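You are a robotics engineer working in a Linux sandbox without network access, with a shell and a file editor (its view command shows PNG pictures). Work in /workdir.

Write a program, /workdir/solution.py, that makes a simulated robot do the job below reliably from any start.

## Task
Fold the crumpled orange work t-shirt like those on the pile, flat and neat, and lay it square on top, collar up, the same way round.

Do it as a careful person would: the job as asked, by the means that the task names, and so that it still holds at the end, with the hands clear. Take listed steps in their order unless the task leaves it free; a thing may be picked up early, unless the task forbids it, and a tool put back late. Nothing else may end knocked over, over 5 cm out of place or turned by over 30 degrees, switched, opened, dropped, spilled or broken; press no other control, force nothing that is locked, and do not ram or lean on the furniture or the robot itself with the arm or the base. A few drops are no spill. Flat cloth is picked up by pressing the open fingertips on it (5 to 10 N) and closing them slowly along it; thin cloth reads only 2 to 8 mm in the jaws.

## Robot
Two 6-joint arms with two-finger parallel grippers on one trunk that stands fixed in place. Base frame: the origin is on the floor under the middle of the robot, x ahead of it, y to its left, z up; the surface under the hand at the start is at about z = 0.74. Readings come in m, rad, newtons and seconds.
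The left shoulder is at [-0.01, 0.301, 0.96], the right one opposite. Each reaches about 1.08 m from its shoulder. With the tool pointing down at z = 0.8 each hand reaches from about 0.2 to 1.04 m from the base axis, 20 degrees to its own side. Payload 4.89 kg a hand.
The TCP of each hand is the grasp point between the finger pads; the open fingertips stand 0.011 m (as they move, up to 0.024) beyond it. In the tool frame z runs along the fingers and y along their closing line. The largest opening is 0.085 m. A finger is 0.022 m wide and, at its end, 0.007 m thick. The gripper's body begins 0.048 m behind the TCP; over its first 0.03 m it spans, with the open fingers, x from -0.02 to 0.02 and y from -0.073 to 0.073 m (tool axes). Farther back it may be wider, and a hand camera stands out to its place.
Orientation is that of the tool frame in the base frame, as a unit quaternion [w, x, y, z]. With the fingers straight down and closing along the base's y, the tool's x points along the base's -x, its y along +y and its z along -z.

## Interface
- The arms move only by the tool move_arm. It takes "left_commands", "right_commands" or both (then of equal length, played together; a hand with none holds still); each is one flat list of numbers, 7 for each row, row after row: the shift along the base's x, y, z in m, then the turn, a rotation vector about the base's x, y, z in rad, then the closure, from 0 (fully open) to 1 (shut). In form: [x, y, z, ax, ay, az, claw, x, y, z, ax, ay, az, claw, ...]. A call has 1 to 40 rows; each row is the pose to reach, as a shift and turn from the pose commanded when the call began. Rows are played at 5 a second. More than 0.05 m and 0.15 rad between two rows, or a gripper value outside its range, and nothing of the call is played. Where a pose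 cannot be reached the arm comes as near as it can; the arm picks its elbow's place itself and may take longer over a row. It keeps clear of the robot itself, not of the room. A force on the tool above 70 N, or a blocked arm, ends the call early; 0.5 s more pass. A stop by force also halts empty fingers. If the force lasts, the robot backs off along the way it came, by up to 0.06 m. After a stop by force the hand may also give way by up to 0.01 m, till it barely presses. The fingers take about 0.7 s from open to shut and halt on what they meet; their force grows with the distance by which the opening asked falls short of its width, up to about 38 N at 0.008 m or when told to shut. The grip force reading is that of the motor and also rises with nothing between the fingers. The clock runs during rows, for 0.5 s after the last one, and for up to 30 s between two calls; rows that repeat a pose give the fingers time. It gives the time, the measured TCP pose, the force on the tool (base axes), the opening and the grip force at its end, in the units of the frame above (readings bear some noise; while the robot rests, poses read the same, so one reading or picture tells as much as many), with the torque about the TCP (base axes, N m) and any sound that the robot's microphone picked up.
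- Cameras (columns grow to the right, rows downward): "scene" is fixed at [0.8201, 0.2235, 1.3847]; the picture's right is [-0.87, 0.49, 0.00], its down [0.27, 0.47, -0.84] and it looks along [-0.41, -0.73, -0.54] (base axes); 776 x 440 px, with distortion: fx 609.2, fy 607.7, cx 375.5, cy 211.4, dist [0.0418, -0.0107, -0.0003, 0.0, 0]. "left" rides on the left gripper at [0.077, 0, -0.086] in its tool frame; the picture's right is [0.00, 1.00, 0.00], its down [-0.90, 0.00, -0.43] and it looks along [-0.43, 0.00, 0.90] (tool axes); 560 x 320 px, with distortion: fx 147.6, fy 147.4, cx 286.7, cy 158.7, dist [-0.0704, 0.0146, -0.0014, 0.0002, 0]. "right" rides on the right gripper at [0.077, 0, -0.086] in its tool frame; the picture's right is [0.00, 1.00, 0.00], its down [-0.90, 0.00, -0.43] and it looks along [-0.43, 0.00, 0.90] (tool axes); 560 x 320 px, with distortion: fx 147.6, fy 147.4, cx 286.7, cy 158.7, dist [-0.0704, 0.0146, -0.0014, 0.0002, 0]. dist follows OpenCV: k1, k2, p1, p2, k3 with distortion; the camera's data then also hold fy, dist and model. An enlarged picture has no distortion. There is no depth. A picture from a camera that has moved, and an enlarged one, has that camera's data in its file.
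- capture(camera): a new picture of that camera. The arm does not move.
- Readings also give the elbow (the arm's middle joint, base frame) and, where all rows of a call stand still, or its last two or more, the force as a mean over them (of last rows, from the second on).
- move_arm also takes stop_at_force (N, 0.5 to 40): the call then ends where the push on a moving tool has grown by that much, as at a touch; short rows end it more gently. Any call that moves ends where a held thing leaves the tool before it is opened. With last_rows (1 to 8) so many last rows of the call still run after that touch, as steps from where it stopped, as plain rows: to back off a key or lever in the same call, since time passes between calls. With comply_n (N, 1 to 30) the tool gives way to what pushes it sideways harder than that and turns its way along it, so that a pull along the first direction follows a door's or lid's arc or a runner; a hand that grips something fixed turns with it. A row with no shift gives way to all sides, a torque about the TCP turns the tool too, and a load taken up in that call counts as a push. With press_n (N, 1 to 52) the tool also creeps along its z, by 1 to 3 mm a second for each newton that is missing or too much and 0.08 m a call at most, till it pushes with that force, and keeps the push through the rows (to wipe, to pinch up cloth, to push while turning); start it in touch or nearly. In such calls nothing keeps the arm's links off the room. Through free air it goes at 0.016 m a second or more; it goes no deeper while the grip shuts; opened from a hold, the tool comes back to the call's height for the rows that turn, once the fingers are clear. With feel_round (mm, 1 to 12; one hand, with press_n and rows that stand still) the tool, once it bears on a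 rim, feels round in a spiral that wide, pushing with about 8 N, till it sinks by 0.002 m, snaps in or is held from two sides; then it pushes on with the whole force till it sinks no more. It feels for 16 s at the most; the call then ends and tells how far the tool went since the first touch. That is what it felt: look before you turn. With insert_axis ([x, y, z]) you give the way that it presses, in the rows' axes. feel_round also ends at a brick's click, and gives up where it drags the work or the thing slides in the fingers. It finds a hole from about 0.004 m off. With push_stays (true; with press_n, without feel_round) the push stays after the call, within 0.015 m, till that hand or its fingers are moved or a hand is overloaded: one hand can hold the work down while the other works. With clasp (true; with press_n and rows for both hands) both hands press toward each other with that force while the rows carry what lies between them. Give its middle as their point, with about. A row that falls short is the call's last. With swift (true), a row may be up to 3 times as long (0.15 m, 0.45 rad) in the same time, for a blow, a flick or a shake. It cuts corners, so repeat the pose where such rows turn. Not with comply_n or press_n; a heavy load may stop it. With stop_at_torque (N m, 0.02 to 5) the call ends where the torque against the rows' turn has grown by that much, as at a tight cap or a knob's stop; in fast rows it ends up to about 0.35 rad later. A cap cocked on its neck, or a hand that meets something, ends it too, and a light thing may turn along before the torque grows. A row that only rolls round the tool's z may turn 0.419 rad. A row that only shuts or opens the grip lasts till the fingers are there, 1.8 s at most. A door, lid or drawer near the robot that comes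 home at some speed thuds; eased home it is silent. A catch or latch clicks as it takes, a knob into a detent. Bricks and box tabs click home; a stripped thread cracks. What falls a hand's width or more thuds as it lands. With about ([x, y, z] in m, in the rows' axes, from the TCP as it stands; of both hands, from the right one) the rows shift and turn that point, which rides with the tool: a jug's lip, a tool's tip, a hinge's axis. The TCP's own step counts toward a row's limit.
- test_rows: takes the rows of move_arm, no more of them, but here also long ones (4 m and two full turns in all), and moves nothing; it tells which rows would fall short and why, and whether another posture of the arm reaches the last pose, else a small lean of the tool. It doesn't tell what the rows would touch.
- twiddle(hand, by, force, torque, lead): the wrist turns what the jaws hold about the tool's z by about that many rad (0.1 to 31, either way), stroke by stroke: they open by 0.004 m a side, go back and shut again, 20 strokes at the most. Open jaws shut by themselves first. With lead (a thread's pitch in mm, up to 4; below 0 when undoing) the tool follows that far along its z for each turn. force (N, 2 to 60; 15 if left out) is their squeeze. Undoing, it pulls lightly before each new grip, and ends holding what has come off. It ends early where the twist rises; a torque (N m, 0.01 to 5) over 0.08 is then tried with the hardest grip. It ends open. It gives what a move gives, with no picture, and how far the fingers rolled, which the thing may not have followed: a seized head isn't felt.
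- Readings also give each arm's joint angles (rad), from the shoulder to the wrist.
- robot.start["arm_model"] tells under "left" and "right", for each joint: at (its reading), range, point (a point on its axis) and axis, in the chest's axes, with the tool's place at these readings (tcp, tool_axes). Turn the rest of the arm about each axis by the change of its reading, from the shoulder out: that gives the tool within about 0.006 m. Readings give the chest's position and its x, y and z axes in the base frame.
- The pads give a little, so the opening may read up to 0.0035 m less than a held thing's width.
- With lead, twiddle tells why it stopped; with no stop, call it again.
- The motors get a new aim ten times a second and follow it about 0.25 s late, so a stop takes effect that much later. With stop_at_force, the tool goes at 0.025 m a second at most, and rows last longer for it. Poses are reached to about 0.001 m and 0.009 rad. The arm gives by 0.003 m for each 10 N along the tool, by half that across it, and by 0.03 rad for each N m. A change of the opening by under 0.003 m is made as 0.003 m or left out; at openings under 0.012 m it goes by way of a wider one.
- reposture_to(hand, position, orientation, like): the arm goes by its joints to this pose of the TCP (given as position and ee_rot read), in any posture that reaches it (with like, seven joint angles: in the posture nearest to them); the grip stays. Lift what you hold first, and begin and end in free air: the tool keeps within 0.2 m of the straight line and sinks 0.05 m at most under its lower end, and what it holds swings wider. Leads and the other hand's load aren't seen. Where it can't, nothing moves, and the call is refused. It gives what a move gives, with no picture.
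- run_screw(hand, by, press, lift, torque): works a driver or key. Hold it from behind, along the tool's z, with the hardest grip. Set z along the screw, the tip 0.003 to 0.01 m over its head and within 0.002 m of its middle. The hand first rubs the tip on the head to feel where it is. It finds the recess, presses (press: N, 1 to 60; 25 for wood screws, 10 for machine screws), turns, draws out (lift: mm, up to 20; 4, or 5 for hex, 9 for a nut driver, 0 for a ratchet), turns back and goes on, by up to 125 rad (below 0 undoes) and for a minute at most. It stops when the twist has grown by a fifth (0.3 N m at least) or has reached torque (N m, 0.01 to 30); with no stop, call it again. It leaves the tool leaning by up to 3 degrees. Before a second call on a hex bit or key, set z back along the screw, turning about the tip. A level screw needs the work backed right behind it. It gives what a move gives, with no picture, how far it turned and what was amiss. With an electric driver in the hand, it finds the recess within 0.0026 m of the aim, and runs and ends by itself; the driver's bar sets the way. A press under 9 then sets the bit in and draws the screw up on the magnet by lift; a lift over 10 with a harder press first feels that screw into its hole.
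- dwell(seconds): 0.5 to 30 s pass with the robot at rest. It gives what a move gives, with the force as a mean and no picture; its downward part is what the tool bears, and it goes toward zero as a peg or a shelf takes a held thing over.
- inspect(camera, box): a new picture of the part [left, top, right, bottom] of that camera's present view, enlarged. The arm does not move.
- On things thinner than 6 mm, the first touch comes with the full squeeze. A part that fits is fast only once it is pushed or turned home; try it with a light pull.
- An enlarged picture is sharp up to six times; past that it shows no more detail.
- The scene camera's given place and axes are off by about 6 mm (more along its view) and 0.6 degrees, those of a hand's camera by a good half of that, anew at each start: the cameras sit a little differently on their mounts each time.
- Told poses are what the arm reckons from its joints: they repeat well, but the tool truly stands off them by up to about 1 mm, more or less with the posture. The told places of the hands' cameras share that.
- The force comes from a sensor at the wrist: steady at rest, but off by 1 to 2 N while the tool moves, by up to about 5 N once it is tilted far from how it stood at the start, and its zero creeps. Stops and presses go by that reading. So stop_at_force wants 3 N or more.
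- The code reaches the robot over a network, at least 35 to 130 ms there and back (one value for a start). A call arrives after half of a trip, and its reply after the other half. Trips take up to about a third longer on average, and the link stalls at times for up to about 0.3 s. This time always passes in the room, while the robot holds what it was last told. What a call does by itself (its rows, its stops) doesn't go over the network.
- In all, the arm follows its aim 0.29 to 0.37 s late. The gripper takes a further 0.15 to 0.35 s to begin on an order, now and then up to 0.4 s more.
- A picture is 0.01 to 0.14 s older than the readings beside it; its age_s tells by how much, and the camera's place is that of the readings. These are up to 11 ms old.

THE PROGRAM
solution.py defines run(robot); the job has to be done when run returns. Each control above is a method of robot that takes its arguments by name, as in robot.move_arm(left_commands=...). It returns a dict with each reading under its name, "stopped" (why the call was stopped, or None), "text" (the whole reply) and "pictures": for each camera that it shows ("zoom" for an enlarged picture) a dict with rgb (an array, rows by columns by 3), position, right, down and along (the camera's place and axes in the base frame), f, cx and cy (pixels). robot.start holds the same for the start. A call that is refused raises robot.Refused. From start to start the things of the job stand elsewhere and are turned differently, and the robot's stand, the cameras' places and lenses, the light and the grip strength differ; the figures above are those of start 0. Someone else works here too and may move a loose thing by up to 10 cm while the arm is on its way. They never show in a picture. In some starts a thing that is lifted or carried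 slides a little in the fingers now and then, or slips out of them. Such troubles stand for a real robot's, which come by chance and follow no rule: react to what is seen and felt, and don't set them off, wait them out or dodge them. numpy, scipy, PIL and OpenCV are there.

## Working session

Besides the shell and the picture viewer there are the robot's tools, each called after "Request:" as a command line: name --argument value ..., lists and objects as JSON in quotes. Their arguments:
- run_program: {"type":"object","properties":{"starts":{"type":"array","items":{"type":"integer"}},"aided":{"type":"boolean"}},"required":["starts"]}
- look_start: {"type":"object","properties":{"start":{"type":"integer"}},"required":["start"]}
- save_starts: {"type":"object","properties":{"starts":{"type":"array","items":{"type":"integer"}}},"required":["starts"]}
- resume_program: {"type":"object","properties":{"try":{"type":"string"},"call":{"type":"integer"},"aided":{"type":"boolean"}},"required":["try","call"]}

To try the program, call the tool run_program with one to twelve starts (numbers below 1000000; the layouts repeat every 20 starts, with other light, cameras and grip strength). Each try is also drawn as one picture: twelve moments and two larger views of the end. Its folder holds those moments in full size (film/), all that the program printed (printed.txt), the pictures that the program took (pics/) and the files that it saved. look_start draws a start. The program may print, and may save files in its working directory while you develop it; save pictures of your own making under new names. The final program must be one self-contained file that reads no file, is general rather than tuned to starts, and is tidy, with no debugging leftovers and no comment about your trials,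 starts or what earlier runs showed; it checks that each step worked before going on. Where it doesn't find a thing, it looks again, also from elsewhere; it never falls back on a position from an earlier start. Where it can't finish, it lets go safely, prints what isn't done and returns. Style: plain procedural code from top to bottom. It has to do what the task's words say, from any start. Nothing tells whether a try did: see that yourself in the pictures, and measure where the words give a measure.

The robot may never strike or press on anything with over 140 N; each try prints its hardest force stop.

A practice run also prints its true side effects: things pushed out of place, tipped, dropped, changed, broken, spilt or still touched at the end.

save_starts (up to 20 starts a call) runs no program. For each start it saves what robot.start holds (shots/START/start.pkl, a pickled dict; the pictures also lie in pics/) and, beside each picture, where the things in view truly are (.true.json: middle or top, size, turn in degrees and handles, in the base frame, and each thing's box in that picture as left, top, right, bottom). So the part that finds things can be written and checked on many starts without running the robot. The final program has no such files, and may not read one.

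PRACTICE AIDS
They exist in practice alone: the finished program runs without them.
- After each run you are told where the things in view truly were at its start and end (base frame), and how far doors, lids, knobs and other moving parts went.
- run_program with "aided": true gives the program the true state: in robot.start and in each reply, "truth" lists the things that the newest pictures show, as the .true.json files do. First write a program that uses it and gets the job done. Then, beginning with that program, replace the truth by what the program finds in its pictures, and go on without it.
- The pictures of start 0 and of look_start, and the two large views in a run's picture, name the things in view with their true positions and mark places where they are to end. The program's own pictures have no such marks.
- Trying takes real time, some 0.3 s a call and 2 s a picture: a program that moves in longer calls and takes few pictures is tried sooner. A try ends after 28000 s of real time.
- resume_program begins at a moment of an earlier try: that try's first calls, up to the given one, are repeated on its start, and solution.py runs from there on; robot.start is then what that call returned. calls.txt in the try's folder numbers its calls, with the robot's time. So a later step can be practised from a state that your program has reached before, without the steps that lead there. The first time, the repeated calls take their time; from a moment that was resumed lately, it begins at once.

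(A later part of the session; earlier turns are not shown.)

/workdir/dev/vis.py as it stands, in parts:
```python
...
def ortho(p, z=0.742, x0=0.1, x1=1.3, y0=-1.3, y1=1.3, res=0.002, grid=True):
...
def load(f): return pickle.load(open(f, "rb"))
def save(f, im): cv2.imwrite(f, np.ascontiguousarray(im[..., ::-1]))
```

View /workdir/pics/o1.png

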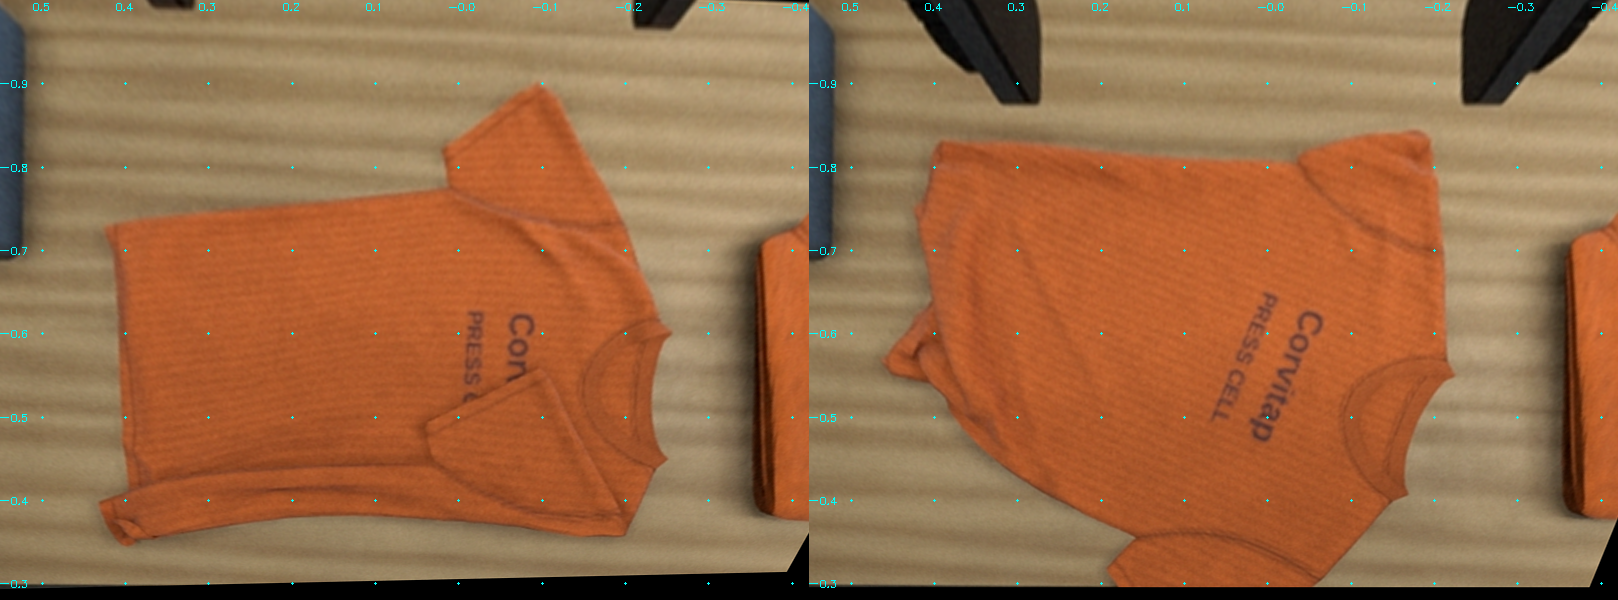

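```bash
cd /workdir; ls; ls dev runs; cat dev/lib0.py
```

```text
dev
pics
runs
shots
solution.py
start0
dev:
e1.py
e2.py
e3.py
e4.py
e5.py
e6.py
lib0.py
see.py
show.py
t_fit.py
vis.py

runs:
002_start1
003_start2
004_start11
004_start16
004_start2
005_start11
005_start14
005_start16
005_start17
005_start18
005_start2
006_start11
007_start11
008_start11
import time, pickle
import numpy as np
import cv2
from scipy.spatial import cKDTree
from scipy.spatial.transform import Rotation as Rot

HANDS = ("left", "right")
DOWN = Rot.from_quat([0, 1, 0, 0])
S = {}

def quat_rot(q):
    return Rot.from_quat([q[1], q[2], q[3], q[0]])

def note(r):
    S["last"] = r
    return r

def init(robot):
    S["robot"] = robot
    r = robot.start
    if "left_position" not in r: r = robot.dwell(seconds=0.5)
    S["log"] = open("log.txt", "w")
    S["last"] = r
    S["pos"] = {h: np.array(r[h + "_position"], float) for h in HANDS}
    S["rot"] = {h: quat_rot(r[h + "_ee_rot"]) for h in HANDS}
    S["claw"] = {h: 0.0 if r[h + "_gripper_width"] > 0.05 else 1.0 for h in HANDS}
    S["t0"] = time.time()
    S["n"] = 0

def sync(h):
    r = S["last"]
    S["pos"][h] = np.array(r[h + "_position"], float)
    S["rot"][h] = quat_rot(r[h + "_ee_rot"])

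def tool(yaw=0.0, tilt=0.0, toward=0.0):
    """fingers down, turned by yaw, then leaned by tilt so that they point toward the azimuth (degrees)"""
    a = np.radians(toward)
    lean = Rot.from_rotvec(np.radians(tilt) * np.array([np.sin(a), -np.cos(a), 0]))
    return lean * Rot.from_euler("z", yaw, degrees=True) * DOWN

def shirt(r=None):
    r = r or S["last"]
    t = [x for x in r.get("truth", []) if "work" in x["name"]]
    return t[0] if t else None

def status(tag):
    r = S["last"]
    t = shirt()
    log(f"[{tag}] real {time.time()-S['t0']:.0f} clk {r['clock']} stop {r['stopped']}", *[f"| {h[0]} {r[h+'_position']} F{r[h+'_ft_force']} w{r[h+'_gripper_width']} g{r[h+'_finger_force']}" for h in HANDS])
    for k in r:
        if "reach" in k or "sound" in k: log("     ", k, r[k])
    if t: log("      T", t["own_corners"], "neck", t.get("neck"), t["lies_open"], t["top_z"])

def log(*a):
    print(*a, file=S["log"], flush=True)

def play(paths, **opt):
    """paths: hand -> list of (pos, rot, claw)"""
    n = max(len(p) for p in paths.values())
    for h in paths:
        paths[h] = list(paths[h]) + [paths[h][-1]] * (n - len(paths[h]))
    for i in range(0, n, 40):
        args = {}
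        for h, p in paths.items():
            rows = []
            for pos, rot, claw in p[i:i + 40]:
                rows += list(pos - S["pos"][h]) + list((rot * S["rot"][h].inv()).as_rotvec()) + [claw]
            args[h + "_commands"] = [float(v) for v in rows]
        r = note(S["robot"].move_arm(**args, **opt))
        for h, p in paths.items():
            pos, rot, claw = p[min(i + 39, n - 1)]
            S["pos"][h], S["rot"][h], S["claw"][h] = np.array(pos), rot, claw
            if r["stopped"] or opt.get("press_n") or np.linalg.norm(np.array(r[h + "_position"]) - pos) > 0.008:
                sync(h)
        if r["stopped"]:
            break
    return r

def route(goals, step=0.048, turn=0.14):
    """goals: hand -> list of waypoints (pos|None, rot|None, claw|None), equally many for each hand"""
    cur = {h: (S["pos"][h], S["rot"][h], S["claw"][h]) for h in goals}
    paths = {h: [] for h in goals}
    for k in range(max(len(g) for g in goals.values())):
        nxt, n = {}, 1
        for h in goals:
            w = (list(goals[h][k] if k < len(goals[h]) else []) + [None] * 3)[:3]
            nxt[h] = (cur[h][0] if w[0] is None else np.array(w[0], float), cur[h][1] if w[1] is None else w[1], cur[h][2] if w[2] is None else w[2])
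            n = max(n, int(np.ceil(np.linalg.norm(nxt[h][0] - cur[h][0]) / step)), int(np.ceil((nxt[h][1] * cur[h][1].inv()).magnitude() / turn)))
        for h in goals:
            rv = (nxt[h][1] * cur[h][1].inv()).as_rotvec()
            for i in range(1, n + 1):
                paths[h].append((cur[h][0] + (nxt[h][0] - cur[h][0]) * i / n, Rot.from_rotvec(rv * i / n) * cur[h][1], cur[h][2] + (nxt[h][2] - cur[h][2]) * i / n))
        cur = nxt
    return paths

def go(step=0.048, turn=0.14, opt={}, **goals):
    return play(route(goals, step, turn), **opt)

def keep(name, p):
    pickle.dump(p, open(name + ".pkl", "wb"))
    return p

def shot(cam, name):
    r = S["robot"].capture(camera=cam)
    p = r["pictures"][cam]
    p["truth"] = shirt(r)
    S["truth"] = shirt(r) or S.get("truth")
    return keep(name, p)

def zoom(cam, box, name):
    r = S["robot"].inspect(camera=cam, box=box)
    return keep(name, r["pictures"]["zoom"])

TABLE = 0.74

def tip_reach(claw):
    s = (0.0425 * (1 - claw) - 0.0048) / 0.05715
    return 0.024 - 0.05715 * (1 - np.sqrt(1 - s * s))

def pinch(spots, claw=0.4, force=7, z=TABLE, hover=0.05):
    """spots: hand -> (xy, rot)"""
    def at(h, up):
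        xy, rot = spots[h]
        t = rot.apply([0, 0, 1]); ex = rot.apply([1, 0, 0])
        return np.array([xy[0], xy[1], z + up + 0.011 * abs(ex[2])]) - t * tip_reach(claw)
    go(**{h: [(at(h, hover), spots[h][1], claw)] for h in spots})
    go(step=0.025, **{h: [(at(h, 0.005),)] for h in spots})
    status("pre")
    cl = [claw] * 2 + list(np.linspace(claw, 1, 6)[1:]) + [1.0]
    r = play({h: [(S["pos"][h], S["rot"][h], c) for c in cl] for h in spots}, press_n=force)
    status("pinched")
    return r

def release(hands, claw=0.4):
    go(**{h: [(None, None, claw), (None, None, claw)] for h in hands})

def look(name, x=0.62, y=0.1, z=1.25, hand="right"):
    other = "left" if hand == "right" else "right"
    sg = 1 if hand == "right" else -1
    go(**{hand: [(S["pos"][hand] + [0, 0, 0.06],), wp(hand, [x, y, z], 0, 0), ()], other: [(S["pos"][other] + [0, 0, 0.06],), ([0.4, sg * 0.65, 1.15], tool())]})
    p = shot(hand, name)
    u, v = project(p, [[x, y, TABLE] for x in (0.3, 1.0) for y in (-0.35, 0.55)])
    z = zoom(hand, [int(max(0, u.min())), int(max(0, v.min())), int(min(559, u.max())), int(min(319, v.max()))], name + "z")
    status(name)
    view = top_view(z, 0.745)
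    bl = [b for b in blobs(orange(view)) if to_world(b).mean(0)[1] > -0.3]
    pts, n = resample(to_world(bl[0]), 0.008)
    pose, sc = fit_shirt(pts, n)
    log("fit", pose, sc)
    return pose, pts

BASE = {"left": np.array([0.06, 0.42]), "right": np.array([0.06, -0.42])}
SIDE = {"left": 1, "right": -1}

def span(h, pos, rot):
    t = rot.apply([0, 0, 1])
    w = np.asarray(pos) - 0.242 * t
    d = w[:2] - BASE[h]
    r = max(np.linalg.norm(d), 0.14)
    phi = np.arctan2(d[1], d[0]) + SIDE[h] * np.arcsin(0.134 / r)
    er, el = np.array([np.cos(phi), np.sin(phi), 0]), np.array([-np.sin(phi), np.cos(phi), 0])
    a = np.cross(t, el); a /= np.linalg.norm(a)
    return np.hypot(np.sqrt(r * r - 0.134 ** 2) - 0.1 * a @ er, w[2] - 0.1 * a[2] - 0.96)

def aim(h, pos, yaw, least=0):
    d = np.asarray(pos)[:2] - BASE[h]
    az = np.degrees(np.arctan2(d[1], d[0]))
    if np.linalg.norm(d) < 0.36 and pos[2] < 1.0:
        return tool(yaw, -min(35, (0.36 - np.linalg.norm(d)) * 300), az)
    rots = [tool(yaw, t, az) for t in range(least, 96, 5)]
    sp = [span(h, pos, r) for r in rots]
    for r, s in zip(rots, sp):
        if s < 0.79: return r
    return rots[int(np.argmin(sp))]

def wp(h, pos, yaw, claw=None, least=0):
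    return (np.array(pos, float), aim(h, pos, yaw, least), claw)

def pinch_rot(h, xy, yaw):
    best = None
    for dy in (0, 15, -15, 30, -30, 45, -45, 60, -60, 75, -75, 90):
        for t in range(-45, 46, 5):
            rot = tool(yaw + dy, t, yaw + dy)
            pos = np.array([xy[0], xy[1], TABLE + 0.05]) - 0.024 * rot.apply([0, 0, 1])
            cost = abs(dy) + 0.6 * abs(t) + 5000 * max(0, span(h, pos, rot) - 0.80)
            if best is None or cost < best[0]: best = (cost, rot, yaw + dy)
    return best[1], best[2]

def shirt_frame(t):
    """from truth: the two sides as (hem corner, sleeve corner)"""
    c = np.array(t["own_corners"])[:, :2]
    return (c[0], c[3]), (c[1], c[2])

def wrap(a, about=0):
    return (a - about + 180) % 360 - 180 + about

def side_frame(hem, slv, inner):
    """truth corners (u .227, v .005) and (u .33, v .525): world unit vectors for u (outward) and v"""
    d = (slv - hem) / np.linalg.norm(slv - hem)
    n = np.array([-d[1], d[0]])
    if n @ (inner - hem) > 0: n = -n
    a = np.arctan2(0.103, 0.52)
    v = d * np.cos(a) - n * np.sin(a); u = n * np.cos(a) + d * np.sin(a)
    return u, v

def side_hold(hem, slv, inner, along, claw=0.6, ga=(0.222, 0.02), gc=(0.315, 0.495)):
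    u, v = side_frame(hem, slv, inner)
    pa = hem + (ga[0] - 0.227) * u + (ga[1] - 0.005) * v
    pc = slv + (gc[0] - 0.33) * u + (gc[1] - 0.525) * v
    hh, hs = ("left", "right") if pa[1] > pc[1] else ("right", "left")
    # yaw of the line from the right hand's end to the left hand's end, relative to +y
    ax = v if hs == "left" else -v
    turn = np.degrees(np.arctan2(ax[1], ax[0])) - 90
    spots, rel = {}, {}
    for h, p in ((hh, pa), (hs, pc)):
        rot, yaw = pinch_rot(h, p, turn + (0 if along else -90 * SIDE[h]))
        spots[h] = (p, rot); rel[h] = yaw - turn
    log("hold", hh, pa, hs, pc, turn, rel)
    go(**{h: [(np.r_[spots[h][0], 0.86] - 0.05 * spots[h][1].apply([0, 0, 1]) * [1, 1, 0], spots[h][1], claw)] for h in HANDS})
    pinch(spots, claw=claw)
    return hh, hs, rel, turn

def lay_fold(hh, hs, rel, turn, xf, ymid, ga=(0.21, 0.02), gc=(0.30, 0.495), fold=True, slack=0.0):
    sg = SIDE[hs]
    g = {hh: ga, hs: gc}
    y = {hh: ymid + sg * (ga[1] - 0.34), hs: ymid + sg * (gc[1] - 0.34 - slack)}
    go(**{h: [wp(h, S["pos"][h] + [0, 0, 0.12], rel[h] + turn, 1.0)] for h in HANDS})
    xs = xf + 0.50
    go(**{h: [wp(h, [0.72, y[h], 1.15 + g[h][0]], rel[h]), wp(h, [xs + 0.01, y[h], TABLE + 0.40 + g[h][0]], rel[h]), (), (), ()] for h in HANDS}); status("up")
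    shot("scene", "hang")
    ways = {}
    for h in HANDS:
        r = g[h][0] - 0.143
        ways[h] = [wp(h, [xs + 0.01, y[h], TABLE + 0.37 + g[h][0]], rel[h]), wp(h, [xf + 0.2, y[h], TABLE + 0.02 + 0.2 + r], rel[h]), wp(h, [xf - r * 0.5, y[h], TABLE + 0.03 + 0.75 * r], rel[h]), wp(h, [xf - r, y[h], TABLE + 0.04], rel[h]), ()]
    go(**ways); status("down")
    if fold: fold_over(g, {h: np.array([xf, y[h]]) for h in HANDS}, np.array([1.0, 0]), rel)

def fold_over(g, foot, inward, yaw):
    ways = {}
    for h in HANDS:
        r = g[h][0] - 0.143
        ways[h] = [wp(h, np.r_[foot[h] - r * np.cos(a) * inward, TABLE + 0.034 + 0.6 * r * np.sin(a)], yaw[h]) for a in np.linspace(0, np.pi, 9)[1:]] + [()]
    go(step=0.03, **ways); status("folded")
    release(HANDS, 0.3)


def edge_v(pose, pts, u, top):
    q = unplace(pose, pts)
    q = q[np.abs(q[:, 0] - u) < 0.008]
    return q[:, 1].max() if top else q[:, 1].min()

def hold_line(p1, p2, claw=0.55, across=True, left_first=None):
    if (p1[1] < p2[1]) if left_first is None else not left_first: p1, p2 = p2, p1
    d = p1 - p2
    turn = np.degrees(np.arctan2(d[1], d[0])) - 90
    spots, rel = {}, {}
    for h, p in (("left", p1), ("right", p2)):
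        rot, yaw = pinch_rot(h, p, turn + (-90 * SIDE[h] if across else 0))
        spots[h] = (p, rot); rel[h] = yaw - turn
    log("hold", p1, p2, turn, rel)
    go(**{h: [(np.r_[spots[h][0], 0.86] - 0.05 * spots[h][1].apply([0, 0, 1]) * [1, 1, 0], spots[h][1], claw)] for h in HANDS})
    pinch(spots, claw=claw)
    return dict(rel=rel, turn=turn, L=np.linalg.norm(d), mid=(p1 + p2) / 2)

def pair(hold, xy, z, turn=0, extra=0.0):
    d = spin(np.radians(turn)) @ [0, (hold["L"] + extra) / 2]
    return {h: wp(h, np.r_[np.asarray(xy) + SIDE[h] * d, z], hold["rel"][h] + turn, 1.0) for h in HANDS}

def go_pairs(ps, **k):
    return go(**k, **{h: [p[h] for p in ps] for h in HANDS})

def hang_lay(hold, length, x_end, y, way, extra=0.0, z=TABLE, over=0.03, rest=3):
    """way: +1 the cloth trails away from the robot"""
    top = TABLE + 0.024 + length + 0.03
    xs = x_end + way * (length + over)
    m = hold["mid"]
    ps = [pair(hold, m, TABLE + 0.15, hold["turn"])]
    for f in (0.33, 0.66, 1):
        ps.append(pair(hold, m + (np.array([0.62, y]) - m) * f, TABLE + 0.15 + (top + z - TABLE - TABLE - 0.15) * f, hold["turn"] * (1 - f), extra * f))
    ps += [pair(hold, [xs, y], top + z - TABLE, 0, extra)] * (1 + rest)
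    go_pairs(ps); status("up"); shot("scene", "hang%d" % S["n"]); S["n"] += 1
    ps = [pair(hold, [xs + (x_end + way * 0.02 - xs) * f, y], z + 0.024 + length * (1 - f) + 0.018 * f, 0, extra) for f in (0, 0.33, 0.66, 1)]
    ps += [pair(hold, [x_end, y], z + 0.034, 0, extra)] * 2
    go_pairs(ps); status("down")
    release(HANDS, 0.45)
```

```bash
cd /workdir; cat dev/see.py; cat dev/show.py dev/t_fit.py dev/vis.py; cat dev/e3.py dev/e6.py
```

```text
RES = 0.002
X_TOP, Y_LEFT, ROWS, COLS = 1.3, 1.3, 600, 1300
HALF = [(0, 0), (0.24, 0), (0.24, 0.39), (0.287, 0.382), (0.358, 0.51), (0.195, 0.612), (0.084, 0.662), (0.069, 0.678), (0.04, 0.661), (0, 0.655)]
OUTLINE = np.array(HALF[1:] + [(-u, v) for u, v in HALF[-2:0:-1]])

def project(pic, points):
    d = np.asarray(points, float) - pic["position"]
    depth = np.maximum(d @ pic["along"], 1e-3)
    x, y = d @ pic["right"] / depth, d @ pic["down"] / depth
    r2 = x * x + y * y
    ok = (depth > 0.01) & (r2 < 6)
    if "dist" in pic:
        k1, k2, p1, p2, k3 = pic["dist"]
        r2 = np.minimum(r2, 6)
        g = 1 + k1 * r2 + k2 * r2 ** 2 + k3 * r2 ** 3
        x, y = x * g + 2 * p1 * x * y + p2 * (r2 + 2 * x * x), y * g + p1 * (r2 + 2 * y * y) + 2 * p2 * x * y
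    return np.where(ok, pic["f"] * x + pic["cx"], -999), np.where(ok, pic.get("fy", pic["f"]) * y + pic["cy"], -999)

def to_cell(xy):
    xy = np.asarray(xy, float)
    return np.stack([(Y_LEFT - xy[..., 1]) / RES, (X_TOP - xy[..., 0]) / RES], -1)

def to_world(cell):
    cell = np.asarray(cell, float)
    return np.stack([X_TOP - cell[..., 1] * RES, Y_LEFT - cell[..., 0] * RES], -1)

GRID = to_world(np.stack(np.meshgrid(np.arange(COLS), np.arange(ROWS)), -1))

def top_view(pic, z):
    u, v = project(pic, np.dstack([GRID, np.full((ROWS, COLS), z)]))
    return cv2.remap(np.ascontiguousarray(pic["rgb"]), u.astype(np.float32), v.astype(np.float32), cv2.INTER_LINEAR).astype(np.float32)

def orange(view):
    r, g, b = cv2.split(cv2.GaussianBlur(view, (0, 0), 0.8) + 1)
    return (r > 1.62 * g) & (r > 2.0 * b) & (r > 30)

def blobs(mask, least=0.004):
    mask = cv2.morphologyEx(mask.astype(np.uint8), cv2.MORPH_CLOSE, np.ones((3, 3), np.uint8))
    found = cv2.findContours(mask, cv2.RETR_EXTERNAL, cv2.CHAIN_APPROX_NONE)[0]
    return sorted([c[:, 0] for c in found if cv2.contourArea(c) * RES ** 2 > least], key=lambda c: -cv2.contourArea(c))

def fill(cells):
    return cv2.fillPoly(np.zeros((ROWS, COLS), np.uint8), [np.round(cells).astype(np.int32)], 1) > 0

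def resample(ring, step):
    ring = np.vstack([ring, ring[:1]])
    s = np.r_[0, np.cumsum(np.linalg.norm(np.diff(ring, axis=0), axis=1))]
    t = np.arange(0, s[-1], step)
    pts = np.c_[np.interp(t, s, ring[:, 0]), np.interp(t, s, ring[:, 1])]
    d = np.roll(pts, -1, 0) - np.roll(pts, 1, 0)
    n = np.c_[d[:, 1], -d[:, 0]] / np.maximum(np.linalg.norm(d, axis=1), 1e-9)[:, None]
    turn = np.sum(pts[:, 0] * np.roll(pts[:, 1], -1) - pts[:, 1] * np.roll(pts[:, 0], -1))
    return pts, n * np.sign(turn)

def spin(a):
    return np.array([[np.cos(a), -np.sin(a)], [np.sin(a), np.cos(a)]])

def place(pose, uv):
    return np.asarray(uv, float) @ spin(pose[2]).T + pose[:2]

def unplace(pose, xy):
    return (np.asarray(xy, float) - pose[:2]) @ spin(pose[2])

PATTERN, PATTERN_OUT = resample(OUTLINE, 0.004)
PATTERN_TREE = cKDTree(PATTERN)
PATTERN_WEIGHT = np.where(PATTERN[:, 1] > 0.6, 2.0, np.where(PATTERN[:, 1] > 0.375, 1.0, 0.6))

def snug(pose, pts, normals, widths=(0.03, 0.02, 0.015, 0.01), weight=1.0):
    pose = np.array(pose, float)
    for width in np.repeat(widths, 4):
        q = unplace(pose, pts)
        dist, i = PATTERN_TREE.query(q)
        n = PATTERN_OUT[i]
        off = np.sum((q - PATTERN[i]) * n, 1)
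        w = weight * np.exp(-0.5 * (dist / width) ** 2) * np.clip(np.sum(normals @ spin(pose[2]) * n, 1), 0, 1) ** 4
        J = np.c_[n, q[:, 0] * n[:, 1] - q[:, 1] * n[:, 0]]
        step = np.linalg.solve(J.T @ (J * w[:, None]) + np.diag([0.3, 0.3, 0.02]), J.T @ (w * off))
        pose = np.r_[place(pose, step[:2]), pose[2] + step[2]]
    return pose

def match(pose, pts, normals):
    q = unplace(pose, pts)
    dist, i = PATTERN_TREE.query(q)
    along = np.sum(normals @ spin(pose[2]) * PATTERN_OUT[i], 1)
    outside = np.sum((q - PATTERN[i]) * PATTERN_OUT[i], 1) > 0
    return 0.008 * np.sum(PATTERN_WEIGHT[i] * np.exp(-0.5 * (dist / 0.012) ** 2) * (along > 0.8) - outside * np.clip(dist / 0.03 - 0.6, 0, 1))

def fit_shirt(pts, normals):
    cell = 0.012
    g = (np.stack(np.meshgrid(np.arange(-45, 46), np.arange(-45, 46)), -1) * cell).reshape(-1, 2)
    middle = pts.mean(0)
    ij = np.clip(np.round((pts - middle) / cell).astype(int) + 75, 0, 150)
    edge = np.zeros((151, 151), np.float32)
    np.add.at(edge, (ij[:, 1], ij[:, 0]), 1)
    found = []
    for a in np.radians(np.arange(0, 360, 6)):
        q = g @ spin(a) + [0, 0.35]
        dist, i = PATTERN_TREE.query(q)
        outside = np.sum((q - PATTERN[i]) * PATTERN_OUT[i], 1) > 0
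        kernel = (PATTERN_WEIGHT[i] * np.exp(-0.5 * (dist / 0.016) ** 2) + 1 - outside * np.clip(dist / 0.04 - 0.5, 0, 1)).reshape(91, 91).astype(np.float32)
        _, best, _, at = cv2.minMaxLoc(cv2.matchTemplate(edge, kernel, cv2.TM_CCORR))
        found.append((best, np.r_[middle + (np.array(at) - 30) * cell - spin(a) @ [0, 0.35], a]))
    poses = [snug(p, pts, normals) for _, p in sorted(found, key=lambda f: -f[0])[:14]]
    pose = max(poses, key=lambda p: match(p, pts, normals))
    return pose, match(pose, pts, normals)

def print_share(view, mask, pose):
    chest = fill(to_cell(place(pose, [(-0.1, 0.42), (0.1, 0.42), (0.1, 0.56), (-0.1, 0.56)]))) & mask
    if chest.sum() < 500:
        return 0.0
    r, g, b = (view[chest] + 1).T
    return float(np.mean((r < 0.72 * np.median(r)) & (b / r > 1.8 * np.median(b / r))))
import sys, glob
from vis import *
d = sorted(glob.glob(f"/workdir/runs/{sys.argv[1]}*"))[-1] + "/"
ims = [ortho(load(d + n + ".pkl"), x0=0.28, x1=1.0, y0=-0.42, y1=0.55, res=0.0012) for n in sys.argv[2:]]
if len(ims) % 2 and len(ims) > 1: ims.append(ims[0] * 0)
save("/workdir/pics/o1.png", np.vstack([np.hstack(ims[i:i + 2]) for i in range(0, len(ims), 2)]))
import numpy as np, cv2, pickle, sys, time
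from scipy.spatial import cKDTree
exec(open('/workdir/dev/see.py').read())
out=[]
for f in sys.argv[1:]:
    pic=pickle.load(open('/workdir/runs/'+f+'.pkl','rb'))
    v=top_view(pic,0.745); bl=blobs(orange(v))
    bl=[b for b in bl if to_world(b).mean(0)[1]>-0.3]
    pts,n=resample(to_world(bl[0]),0.008)
    t=time.time(); pose,sc=fit_shirt(pts,n); t=time.time()-t
    im=v.astype(np.uint8).copy()
    cv2.polylines(im,[bl[0]],True,(0,255,0)); cv2.polylines(im,[np.round(to_cell(place(pose,OUTLINE))).astype(np.int32)],True,(0,0,255))
    im=im[130:530,350:880].copy(); cv2.putText(im,f"{f} {sc:.2f} pr {print_share(v,fill(bl[0]),pose):.3f} A {cv2.contourArea(bl[0])*RES**2:.3f} t{t:.1f}",(5,15),0,0.5,(255,255,255)); out.append(im)
while len(out)%3: out.append(out[0]*0)
cv2.imwrite('/workdir/pics/o1.png',np.vstack([np.hstack(out[i:i+3]) for i in range(0,len(out),3)])[...,::-1])
import numpy as np, cv2, pickle
def project(p, P):
    d = np.asarray(P, float) - p["position"]
    z = d @ p["along"]; zz = np.where(z > 1e-3, z, 1e-3)
    x = d @ p["right"] / zz; y = d @ p["down"] / zz
    ok = z > 1e-3
    if "dist" in p:
        k1, k2, p1, p2, k3 = p["dist"]
        r2 = x * x + y * y
        ok = ok & (r2 < 6)
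        g = 1 + k1 * r2 + k2 * r2 ** 2 + k3 * r2 ** 3
        x, y = x * g + 2 * p1 * x * y + p2 * (r2 + 2 * x * x), y * g + p1 * (r2 + 2 * y * y) + 2 * p2 * x * y
    u = p["f"] * x + p["cx"]; v = p.get("fy", p["f"]) * y + p["cy"]
    return np.where(ok, u, -1e3), np.where(ok, v, -1e3)
def ortho(p, z=0.742, x0=0.1, x1=1.3, y0=-1.3, y1=1.3, res=0.002, grid=True):
    xs = np.arange(x1, x0, -res); ys = np.arange(y1, y0, -res)
    X, Y = np.meshgrid(xs, ys, indexing="ij")
    u, v = project(p, np.stack([X, Y, np.full_like(X, z)], -1))
    im = cv2.remap(np.ascontiguousarray(p["rgb"]), u.astype(np.float32), v.astype(np.float32), cv2.INTER_CUBIC)
    if grid:
        for x in np.arange(np.ceil(x0*10)/10, x1, 0.1):
            r = int(round((x1 - x) / res)); cv2.line(im, (0, r), (8, r), (0,255,255)); cv2.putText(im, f"{x:.1f}", (10, r+4), 0, 0.35, (0,255,255))
            for y in np.arange(np.ceil(y0*10)/10, y1, 0.1):
                cv2.circle(im, (int(round((y1 - y) / res)), r), 1, (0,255,255), -1)
        for y in np.arange(np.ceil(y0*10)/10, y1, 0.1):
            c = int(round((y1 - y) / res)); cv2.putText(im, f"{y:.1f}", (c-10, 10), 0, 0.35, (0,255,255))
    return im
def load(f): return pickle.load(open(f, "rb"))
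def save(f, im): cv2.imwrite(f, np.ascontiguousarray(im[..., ::-1]))

def tail(hand):
    t = shirt()
    pts = np.array(t["own_corners"] + t["corners"])
    d = np.linalg.norm(pts - S["pos"][hand], axis=1)
    p = pts[np.argmax(d)]
    u = (S["pos"][hand] - p)[:2]; u /= np.linalg.norm(u)
    return p[:2] + 0.025 * u

def run(robot):
    init(robot)
    c = np.array(shirt()["centre"])
    pile = [x for x in robot.start["truth"] if "folded" in x["name"]][0]["centre"]
    x0, yc = pile[0] - 0.27, pile[1] + 0.474
    xl = max(0.5, x0 + 0.2)
    go(left=[([c[0], c[1], 0.92], tool()), ([c[0], c[1], 0.835],)], right=[([0.5, -0.45, 1.15], tool())])
    go(left=[(None, None, 0.5), (None, None, 1.0), (None, None, 1.0)]); status("shut")
    go(left=[([c[0], c[1], 1.0],), ([xl, yc, 1.5], tool(0, 45, -30))]); status("lift")
    go(left=[([xl, yc, 1.28],), ([xl, yc + 0.45, 0.9], tool())], right=[(), ([xl + 0.05, yc - 0.1, 1.15], tool())]); status("lay")
    shot("right", "r1"); shot("scene", "s1")
    pinch({"right": (tail("left"), tool(90))})
    go(left=[(S["pos"]["left"] * [1, 1, 0] + [0, 0, 0.83],), (None, None, 0), (None, None, 0), (None, None, 0), ([0.5, 0.55, 1.15],)], right=[(S["pos"]["right"] + [0, 0, 0.03],)])
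    go(right=[([xl, yc, 1.1], tool()), ([xl, yc + 0.1, 1.68], tool(0, 75, 45))]); status("lift2")
    shot("scene", "s2"); shot("left", "l2")
    go(right=[([xl, yc + 0.1, 1.55],), ([xl, yc - 0.4, 1.1], tool(0, 20, 0))], left=[(), ([xl + 0.05, yc + 0.25, 1.15], tool())]); status("lay2")
    shot("left", "l3"); shot("scene", "s3")
    pinch({"left": (tail("right"), tool(-90))})
    go(left=[([xl, yc + 0.3, 1.1], tool()), ([0.7, yc + 0.5, 1.4], tool(0, 45, 0))], right=[([xl, yc - 0.35, 1.1],), ([0.7, yc - 0.3, 1.4], tool(0, 45, 0))]); status("both")
    shot("scene", "s4")
    xe = x0 + 0.05
    go(left=[([0.75, yc + 0.5, 1.2],), ([xe, yc + 0.5, 0.79], tool()), (None, None, 0), (None, None, 0), (None, None, 0), ([xl, 0.3, 1.3], tool(0, 10, 0))],
       right=[([0.75, yc - 0.3, 1.2],), ([xe, yc - 0.3, 0.79], tool()), (None, None, 0), (None, None, 0), (None, None, 0), ([xl, -0.2, 1.3], tool(0, 10, 0))]); status("laid")
    shot("left", "l5"); shot("right", "r5"); shot("scene", "s5")

def far_sign(pose):
    return 1 if place(pose, [1, 0])[0] > pose[0] else -1

def run(robot):
    init(robot)
    pose, pts = look("a", 0.55, 0.05, 1.25)
    s = far_sign(pose)
    hold = hold_line(place(pose, [s * 0.225, 0.025]), place(pose, [s * 0.185, 0.598]))
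    hang_lay(hold, 0.56, 0.37, 0.12, 1)
    pose, pts = look("b", 0.6, 0.05, 1.25)
    s = far_sign(pose); u = s * 0.143
    hold = hold_line(place(pose, [u, edge_v(pose, pts, u, False) + 0.015]), place(pose, [u, edge_v(pose, pts, u, True) - 0.018]))
    hang_lay(hold, 0.50, 0.83, 0.1, -1)
    pose, pts = look("c", 0.55, 0.05, 1.25)
```

```bash
cd /workdir/dev; python3 show.py 008 az bz cz; ls ../runs/008_start11; cat ../runs/008_start11/log.txt | cut -c1-260
```

```text
a.pkl
az.pkl
b.pkl
bz.pkl
c.pkl
calls.txt
cz.pkl
film
film.png
hang0.pkl
hang1.pkl
log.txt
pics
printed.txt
solution.py
[a] real 4 clk 66.4 stop None | l [0.4003, 0.6501, 1.1499] F[0.0, -0.2, 0.1] w0.0851 g0.1 | r [0.5504, 0.0505, 1.2494] F[0.0, -0.2, -0.1] w0.0851 g0.1
fit [0.15870724 0.3103224  3.97067061] 1.7199936906962714
hold [0.32914003 0.45932799] [0.72459573 0.04274212] 43.50944057280637 {'left': np.float64(-90.0), 'right': np.float64(90.0)}
[pre] real 16 clk 74.4 stop None | l [0.3298, 0.4593, 0.7756] F[-0.2, 0.3, 0.7] w0.0389 g0.0 | r [0.7248, 0.0428, 0.7669] F[-0.9, 0.7, 1.3] w0.0377 g0.0
      left hand out of reach, approached as far as the arm can row 2 (row 2: the arm would meet the robot's body; short by 0.008 m and 0.0 rad)
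[pinched] real 114 clk 82.7 stop None | l [0.3301, 0.4596, 0.7661] F[1.2, -1.3, 7.2] w0.003 g29.7 | r [0.7254, 0.0429, 0.7662] F[0.2, 0.0, 7.1] w0.0041 g33.1
[up] real 227 clk 89.0 stop None | l [0.9598, 0.4068, 1.3514] F[1.4, -0.3, -1.6] w0.003 g29.8 | r [0.9596, -0.1677, 1.3496] F[-0.4, -0.5, -0.6] w0.0033 g30.7
[down] real 287 clk 94.4 stop None | l [0.3698, 0.407, 0.7721] F[0.8, 0.4, 0.9] w0.003 g29.7 | r [0.3697, -0.1672, 0.7715] F[0.9, -0.6, 2.9] w0.0033 g30.7
[b] real 309 clk 100.0 stop None | l [0.3998, 0.6496, 1.1477] F[0.0, 0.0, 0.0] w0.0466 g0.0 | r [0.5993, 0.0498, 1.2459] F[-0.6, -0.7, -0.6] w0.0847 g0.0
fit [0.45560361 0.40150776 3.59677727] 0.9308535507210698
hold [0.62046965 0.38995398] [ 0.8624191 -0.1043595] 26.080157560442814 {'left': np.float64(-90.0), 'right': np.float64(90.0)}
[pre] real 318 clk 107.4 stop None | l [0.6198, 0.39, 0.7661] F[-1.3, 0.2, 6.5] w0.0377 g0.6 | r [0.862, -0.1047, 0.7646] F[-1.5, 0.3, 4.2] w0.0385 g0.7
[pinched] real 350 clk 111.3 stop None | l [0.6203, 0.3896, 0.7675] F[0.5, 0.4, 7.2] w0.0037 g29.6 | r [0.8625, -0.1047, 0.7662] F[-2.8, -1.1, 7.7] w0.003 g34.8
[up] real 405 clk 117.0 stop None | l [0.2997, 0.3747, 1.291] F[0.7, 0.0, -0.6] w0.0033 g29.1 | r [0.2992, -0.1749, 1.2901] F[0.0, -0.6, -0.8] w0.003 g34.7
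[down] real 437 clk 121.4 stop None | l [0.8293, 0.375, 0.772] F[-1.1, -0.3, 2.5] w0.0033 g28.9 | r [0.8289, -0.1752, 0.7708] F[-1.8, -0.3, 2.5] w0.003 g34.9
[c] real 456 clk 127.4 stop None | l [0.3993, 0.65, 1.1469] F[0.4, -0.5, 0.1] w0.0474 g0.1 | r [0.5491, 0.0504, 1.2459] F[-0.7, -0.5, -0.1] w0.0851 g0.0
fit [0.74539417 0.42175036 2.69297725] 1.2952559850101542
```

View /workdir/pics/o1.png

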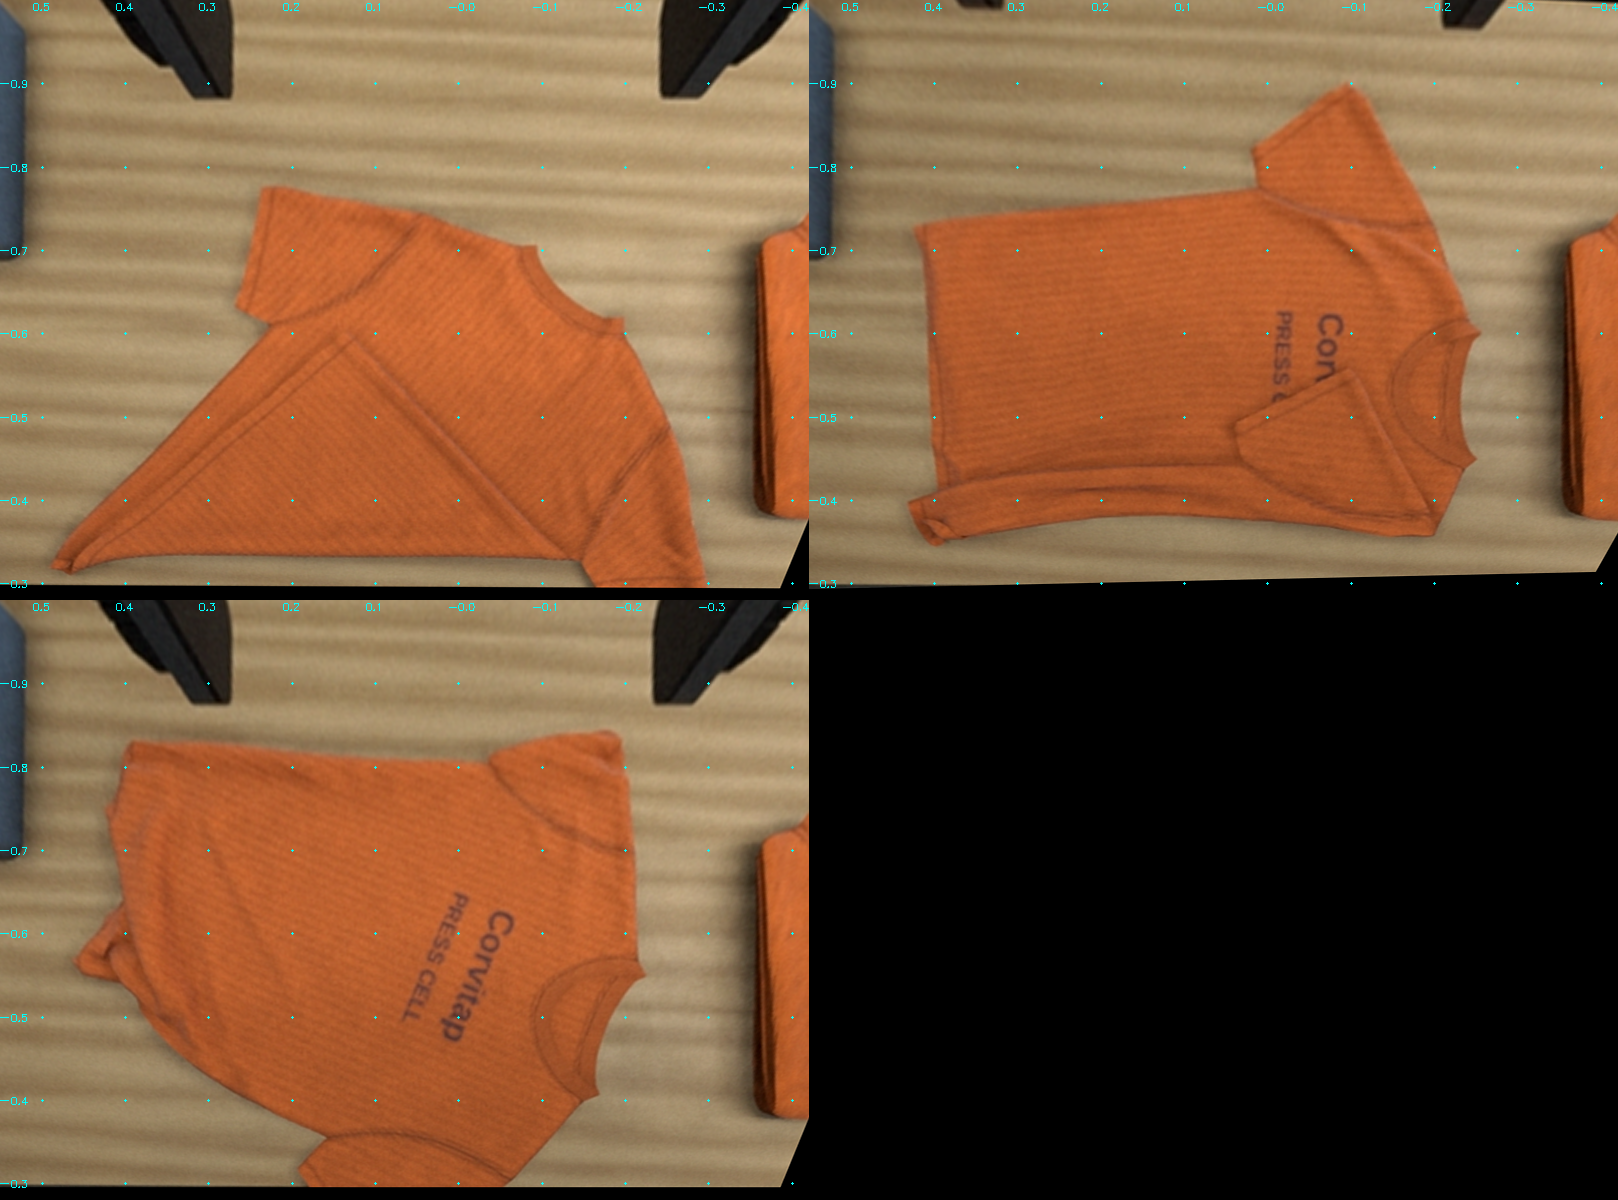

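View /workdir/start0/pics/000_scene.png

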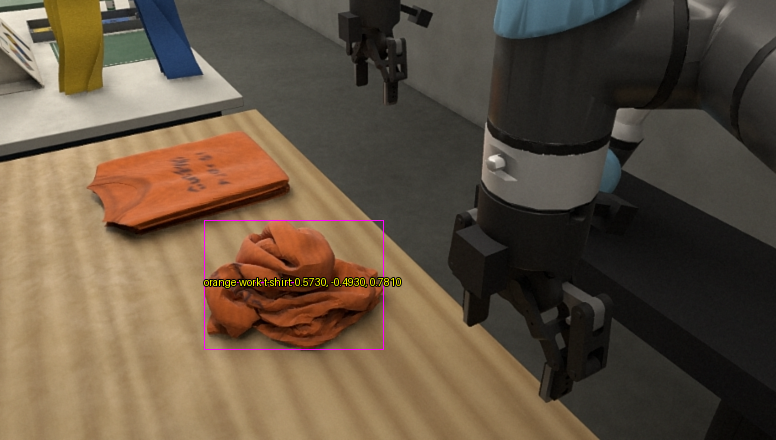

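```bash
cd /workdir/dev; ls ../runs/005_start11 ../runs/006_start11 ../runs/007_start11 | head -60; cat > /tmp/a.py <<'E'
import sys; sys.path.insert(0,'/workdir/dev')
from vis import *
ims=[]
for s in (2,11,14,16,17,18):
    p=load(f'/workdir/runs/005_start{s}/l5.pkl')
    ims.append(ortho(p,x0=0.15,x1=1.05,y0=-0.45,y1=0.75,res=0.002))
save('/workdir/pics/o1.png',np.vstack([np.hstack(ims[:3]),np.hstack(ims[3:])]))
E
python3 /tmp/a.py
```

```text
../runs/005_start11:
calls.txt
film
film.png
l2.pkl
l3.pkl
l5.pkl
pics
printed.txt
r1.pkl
r5.pkl
s1.pkl
s2.pkl
s3.pkl
s4.pkl
s5.pkl
solution.py

../runs/006_start11:
a.pkl
az.pkl
b.pkl
bz.pkl
calls.txt
film
film.png
hang.pkl
hangl.pkl
log.txt
pics
printed.txt
solution.py

../runs/007_start11:
a.pkl
az.pkl
b.pkl
bz.pkl
calls.txt
film
film.png
hang.pkl
log.txt
pics
printed.txt
solution.py
```

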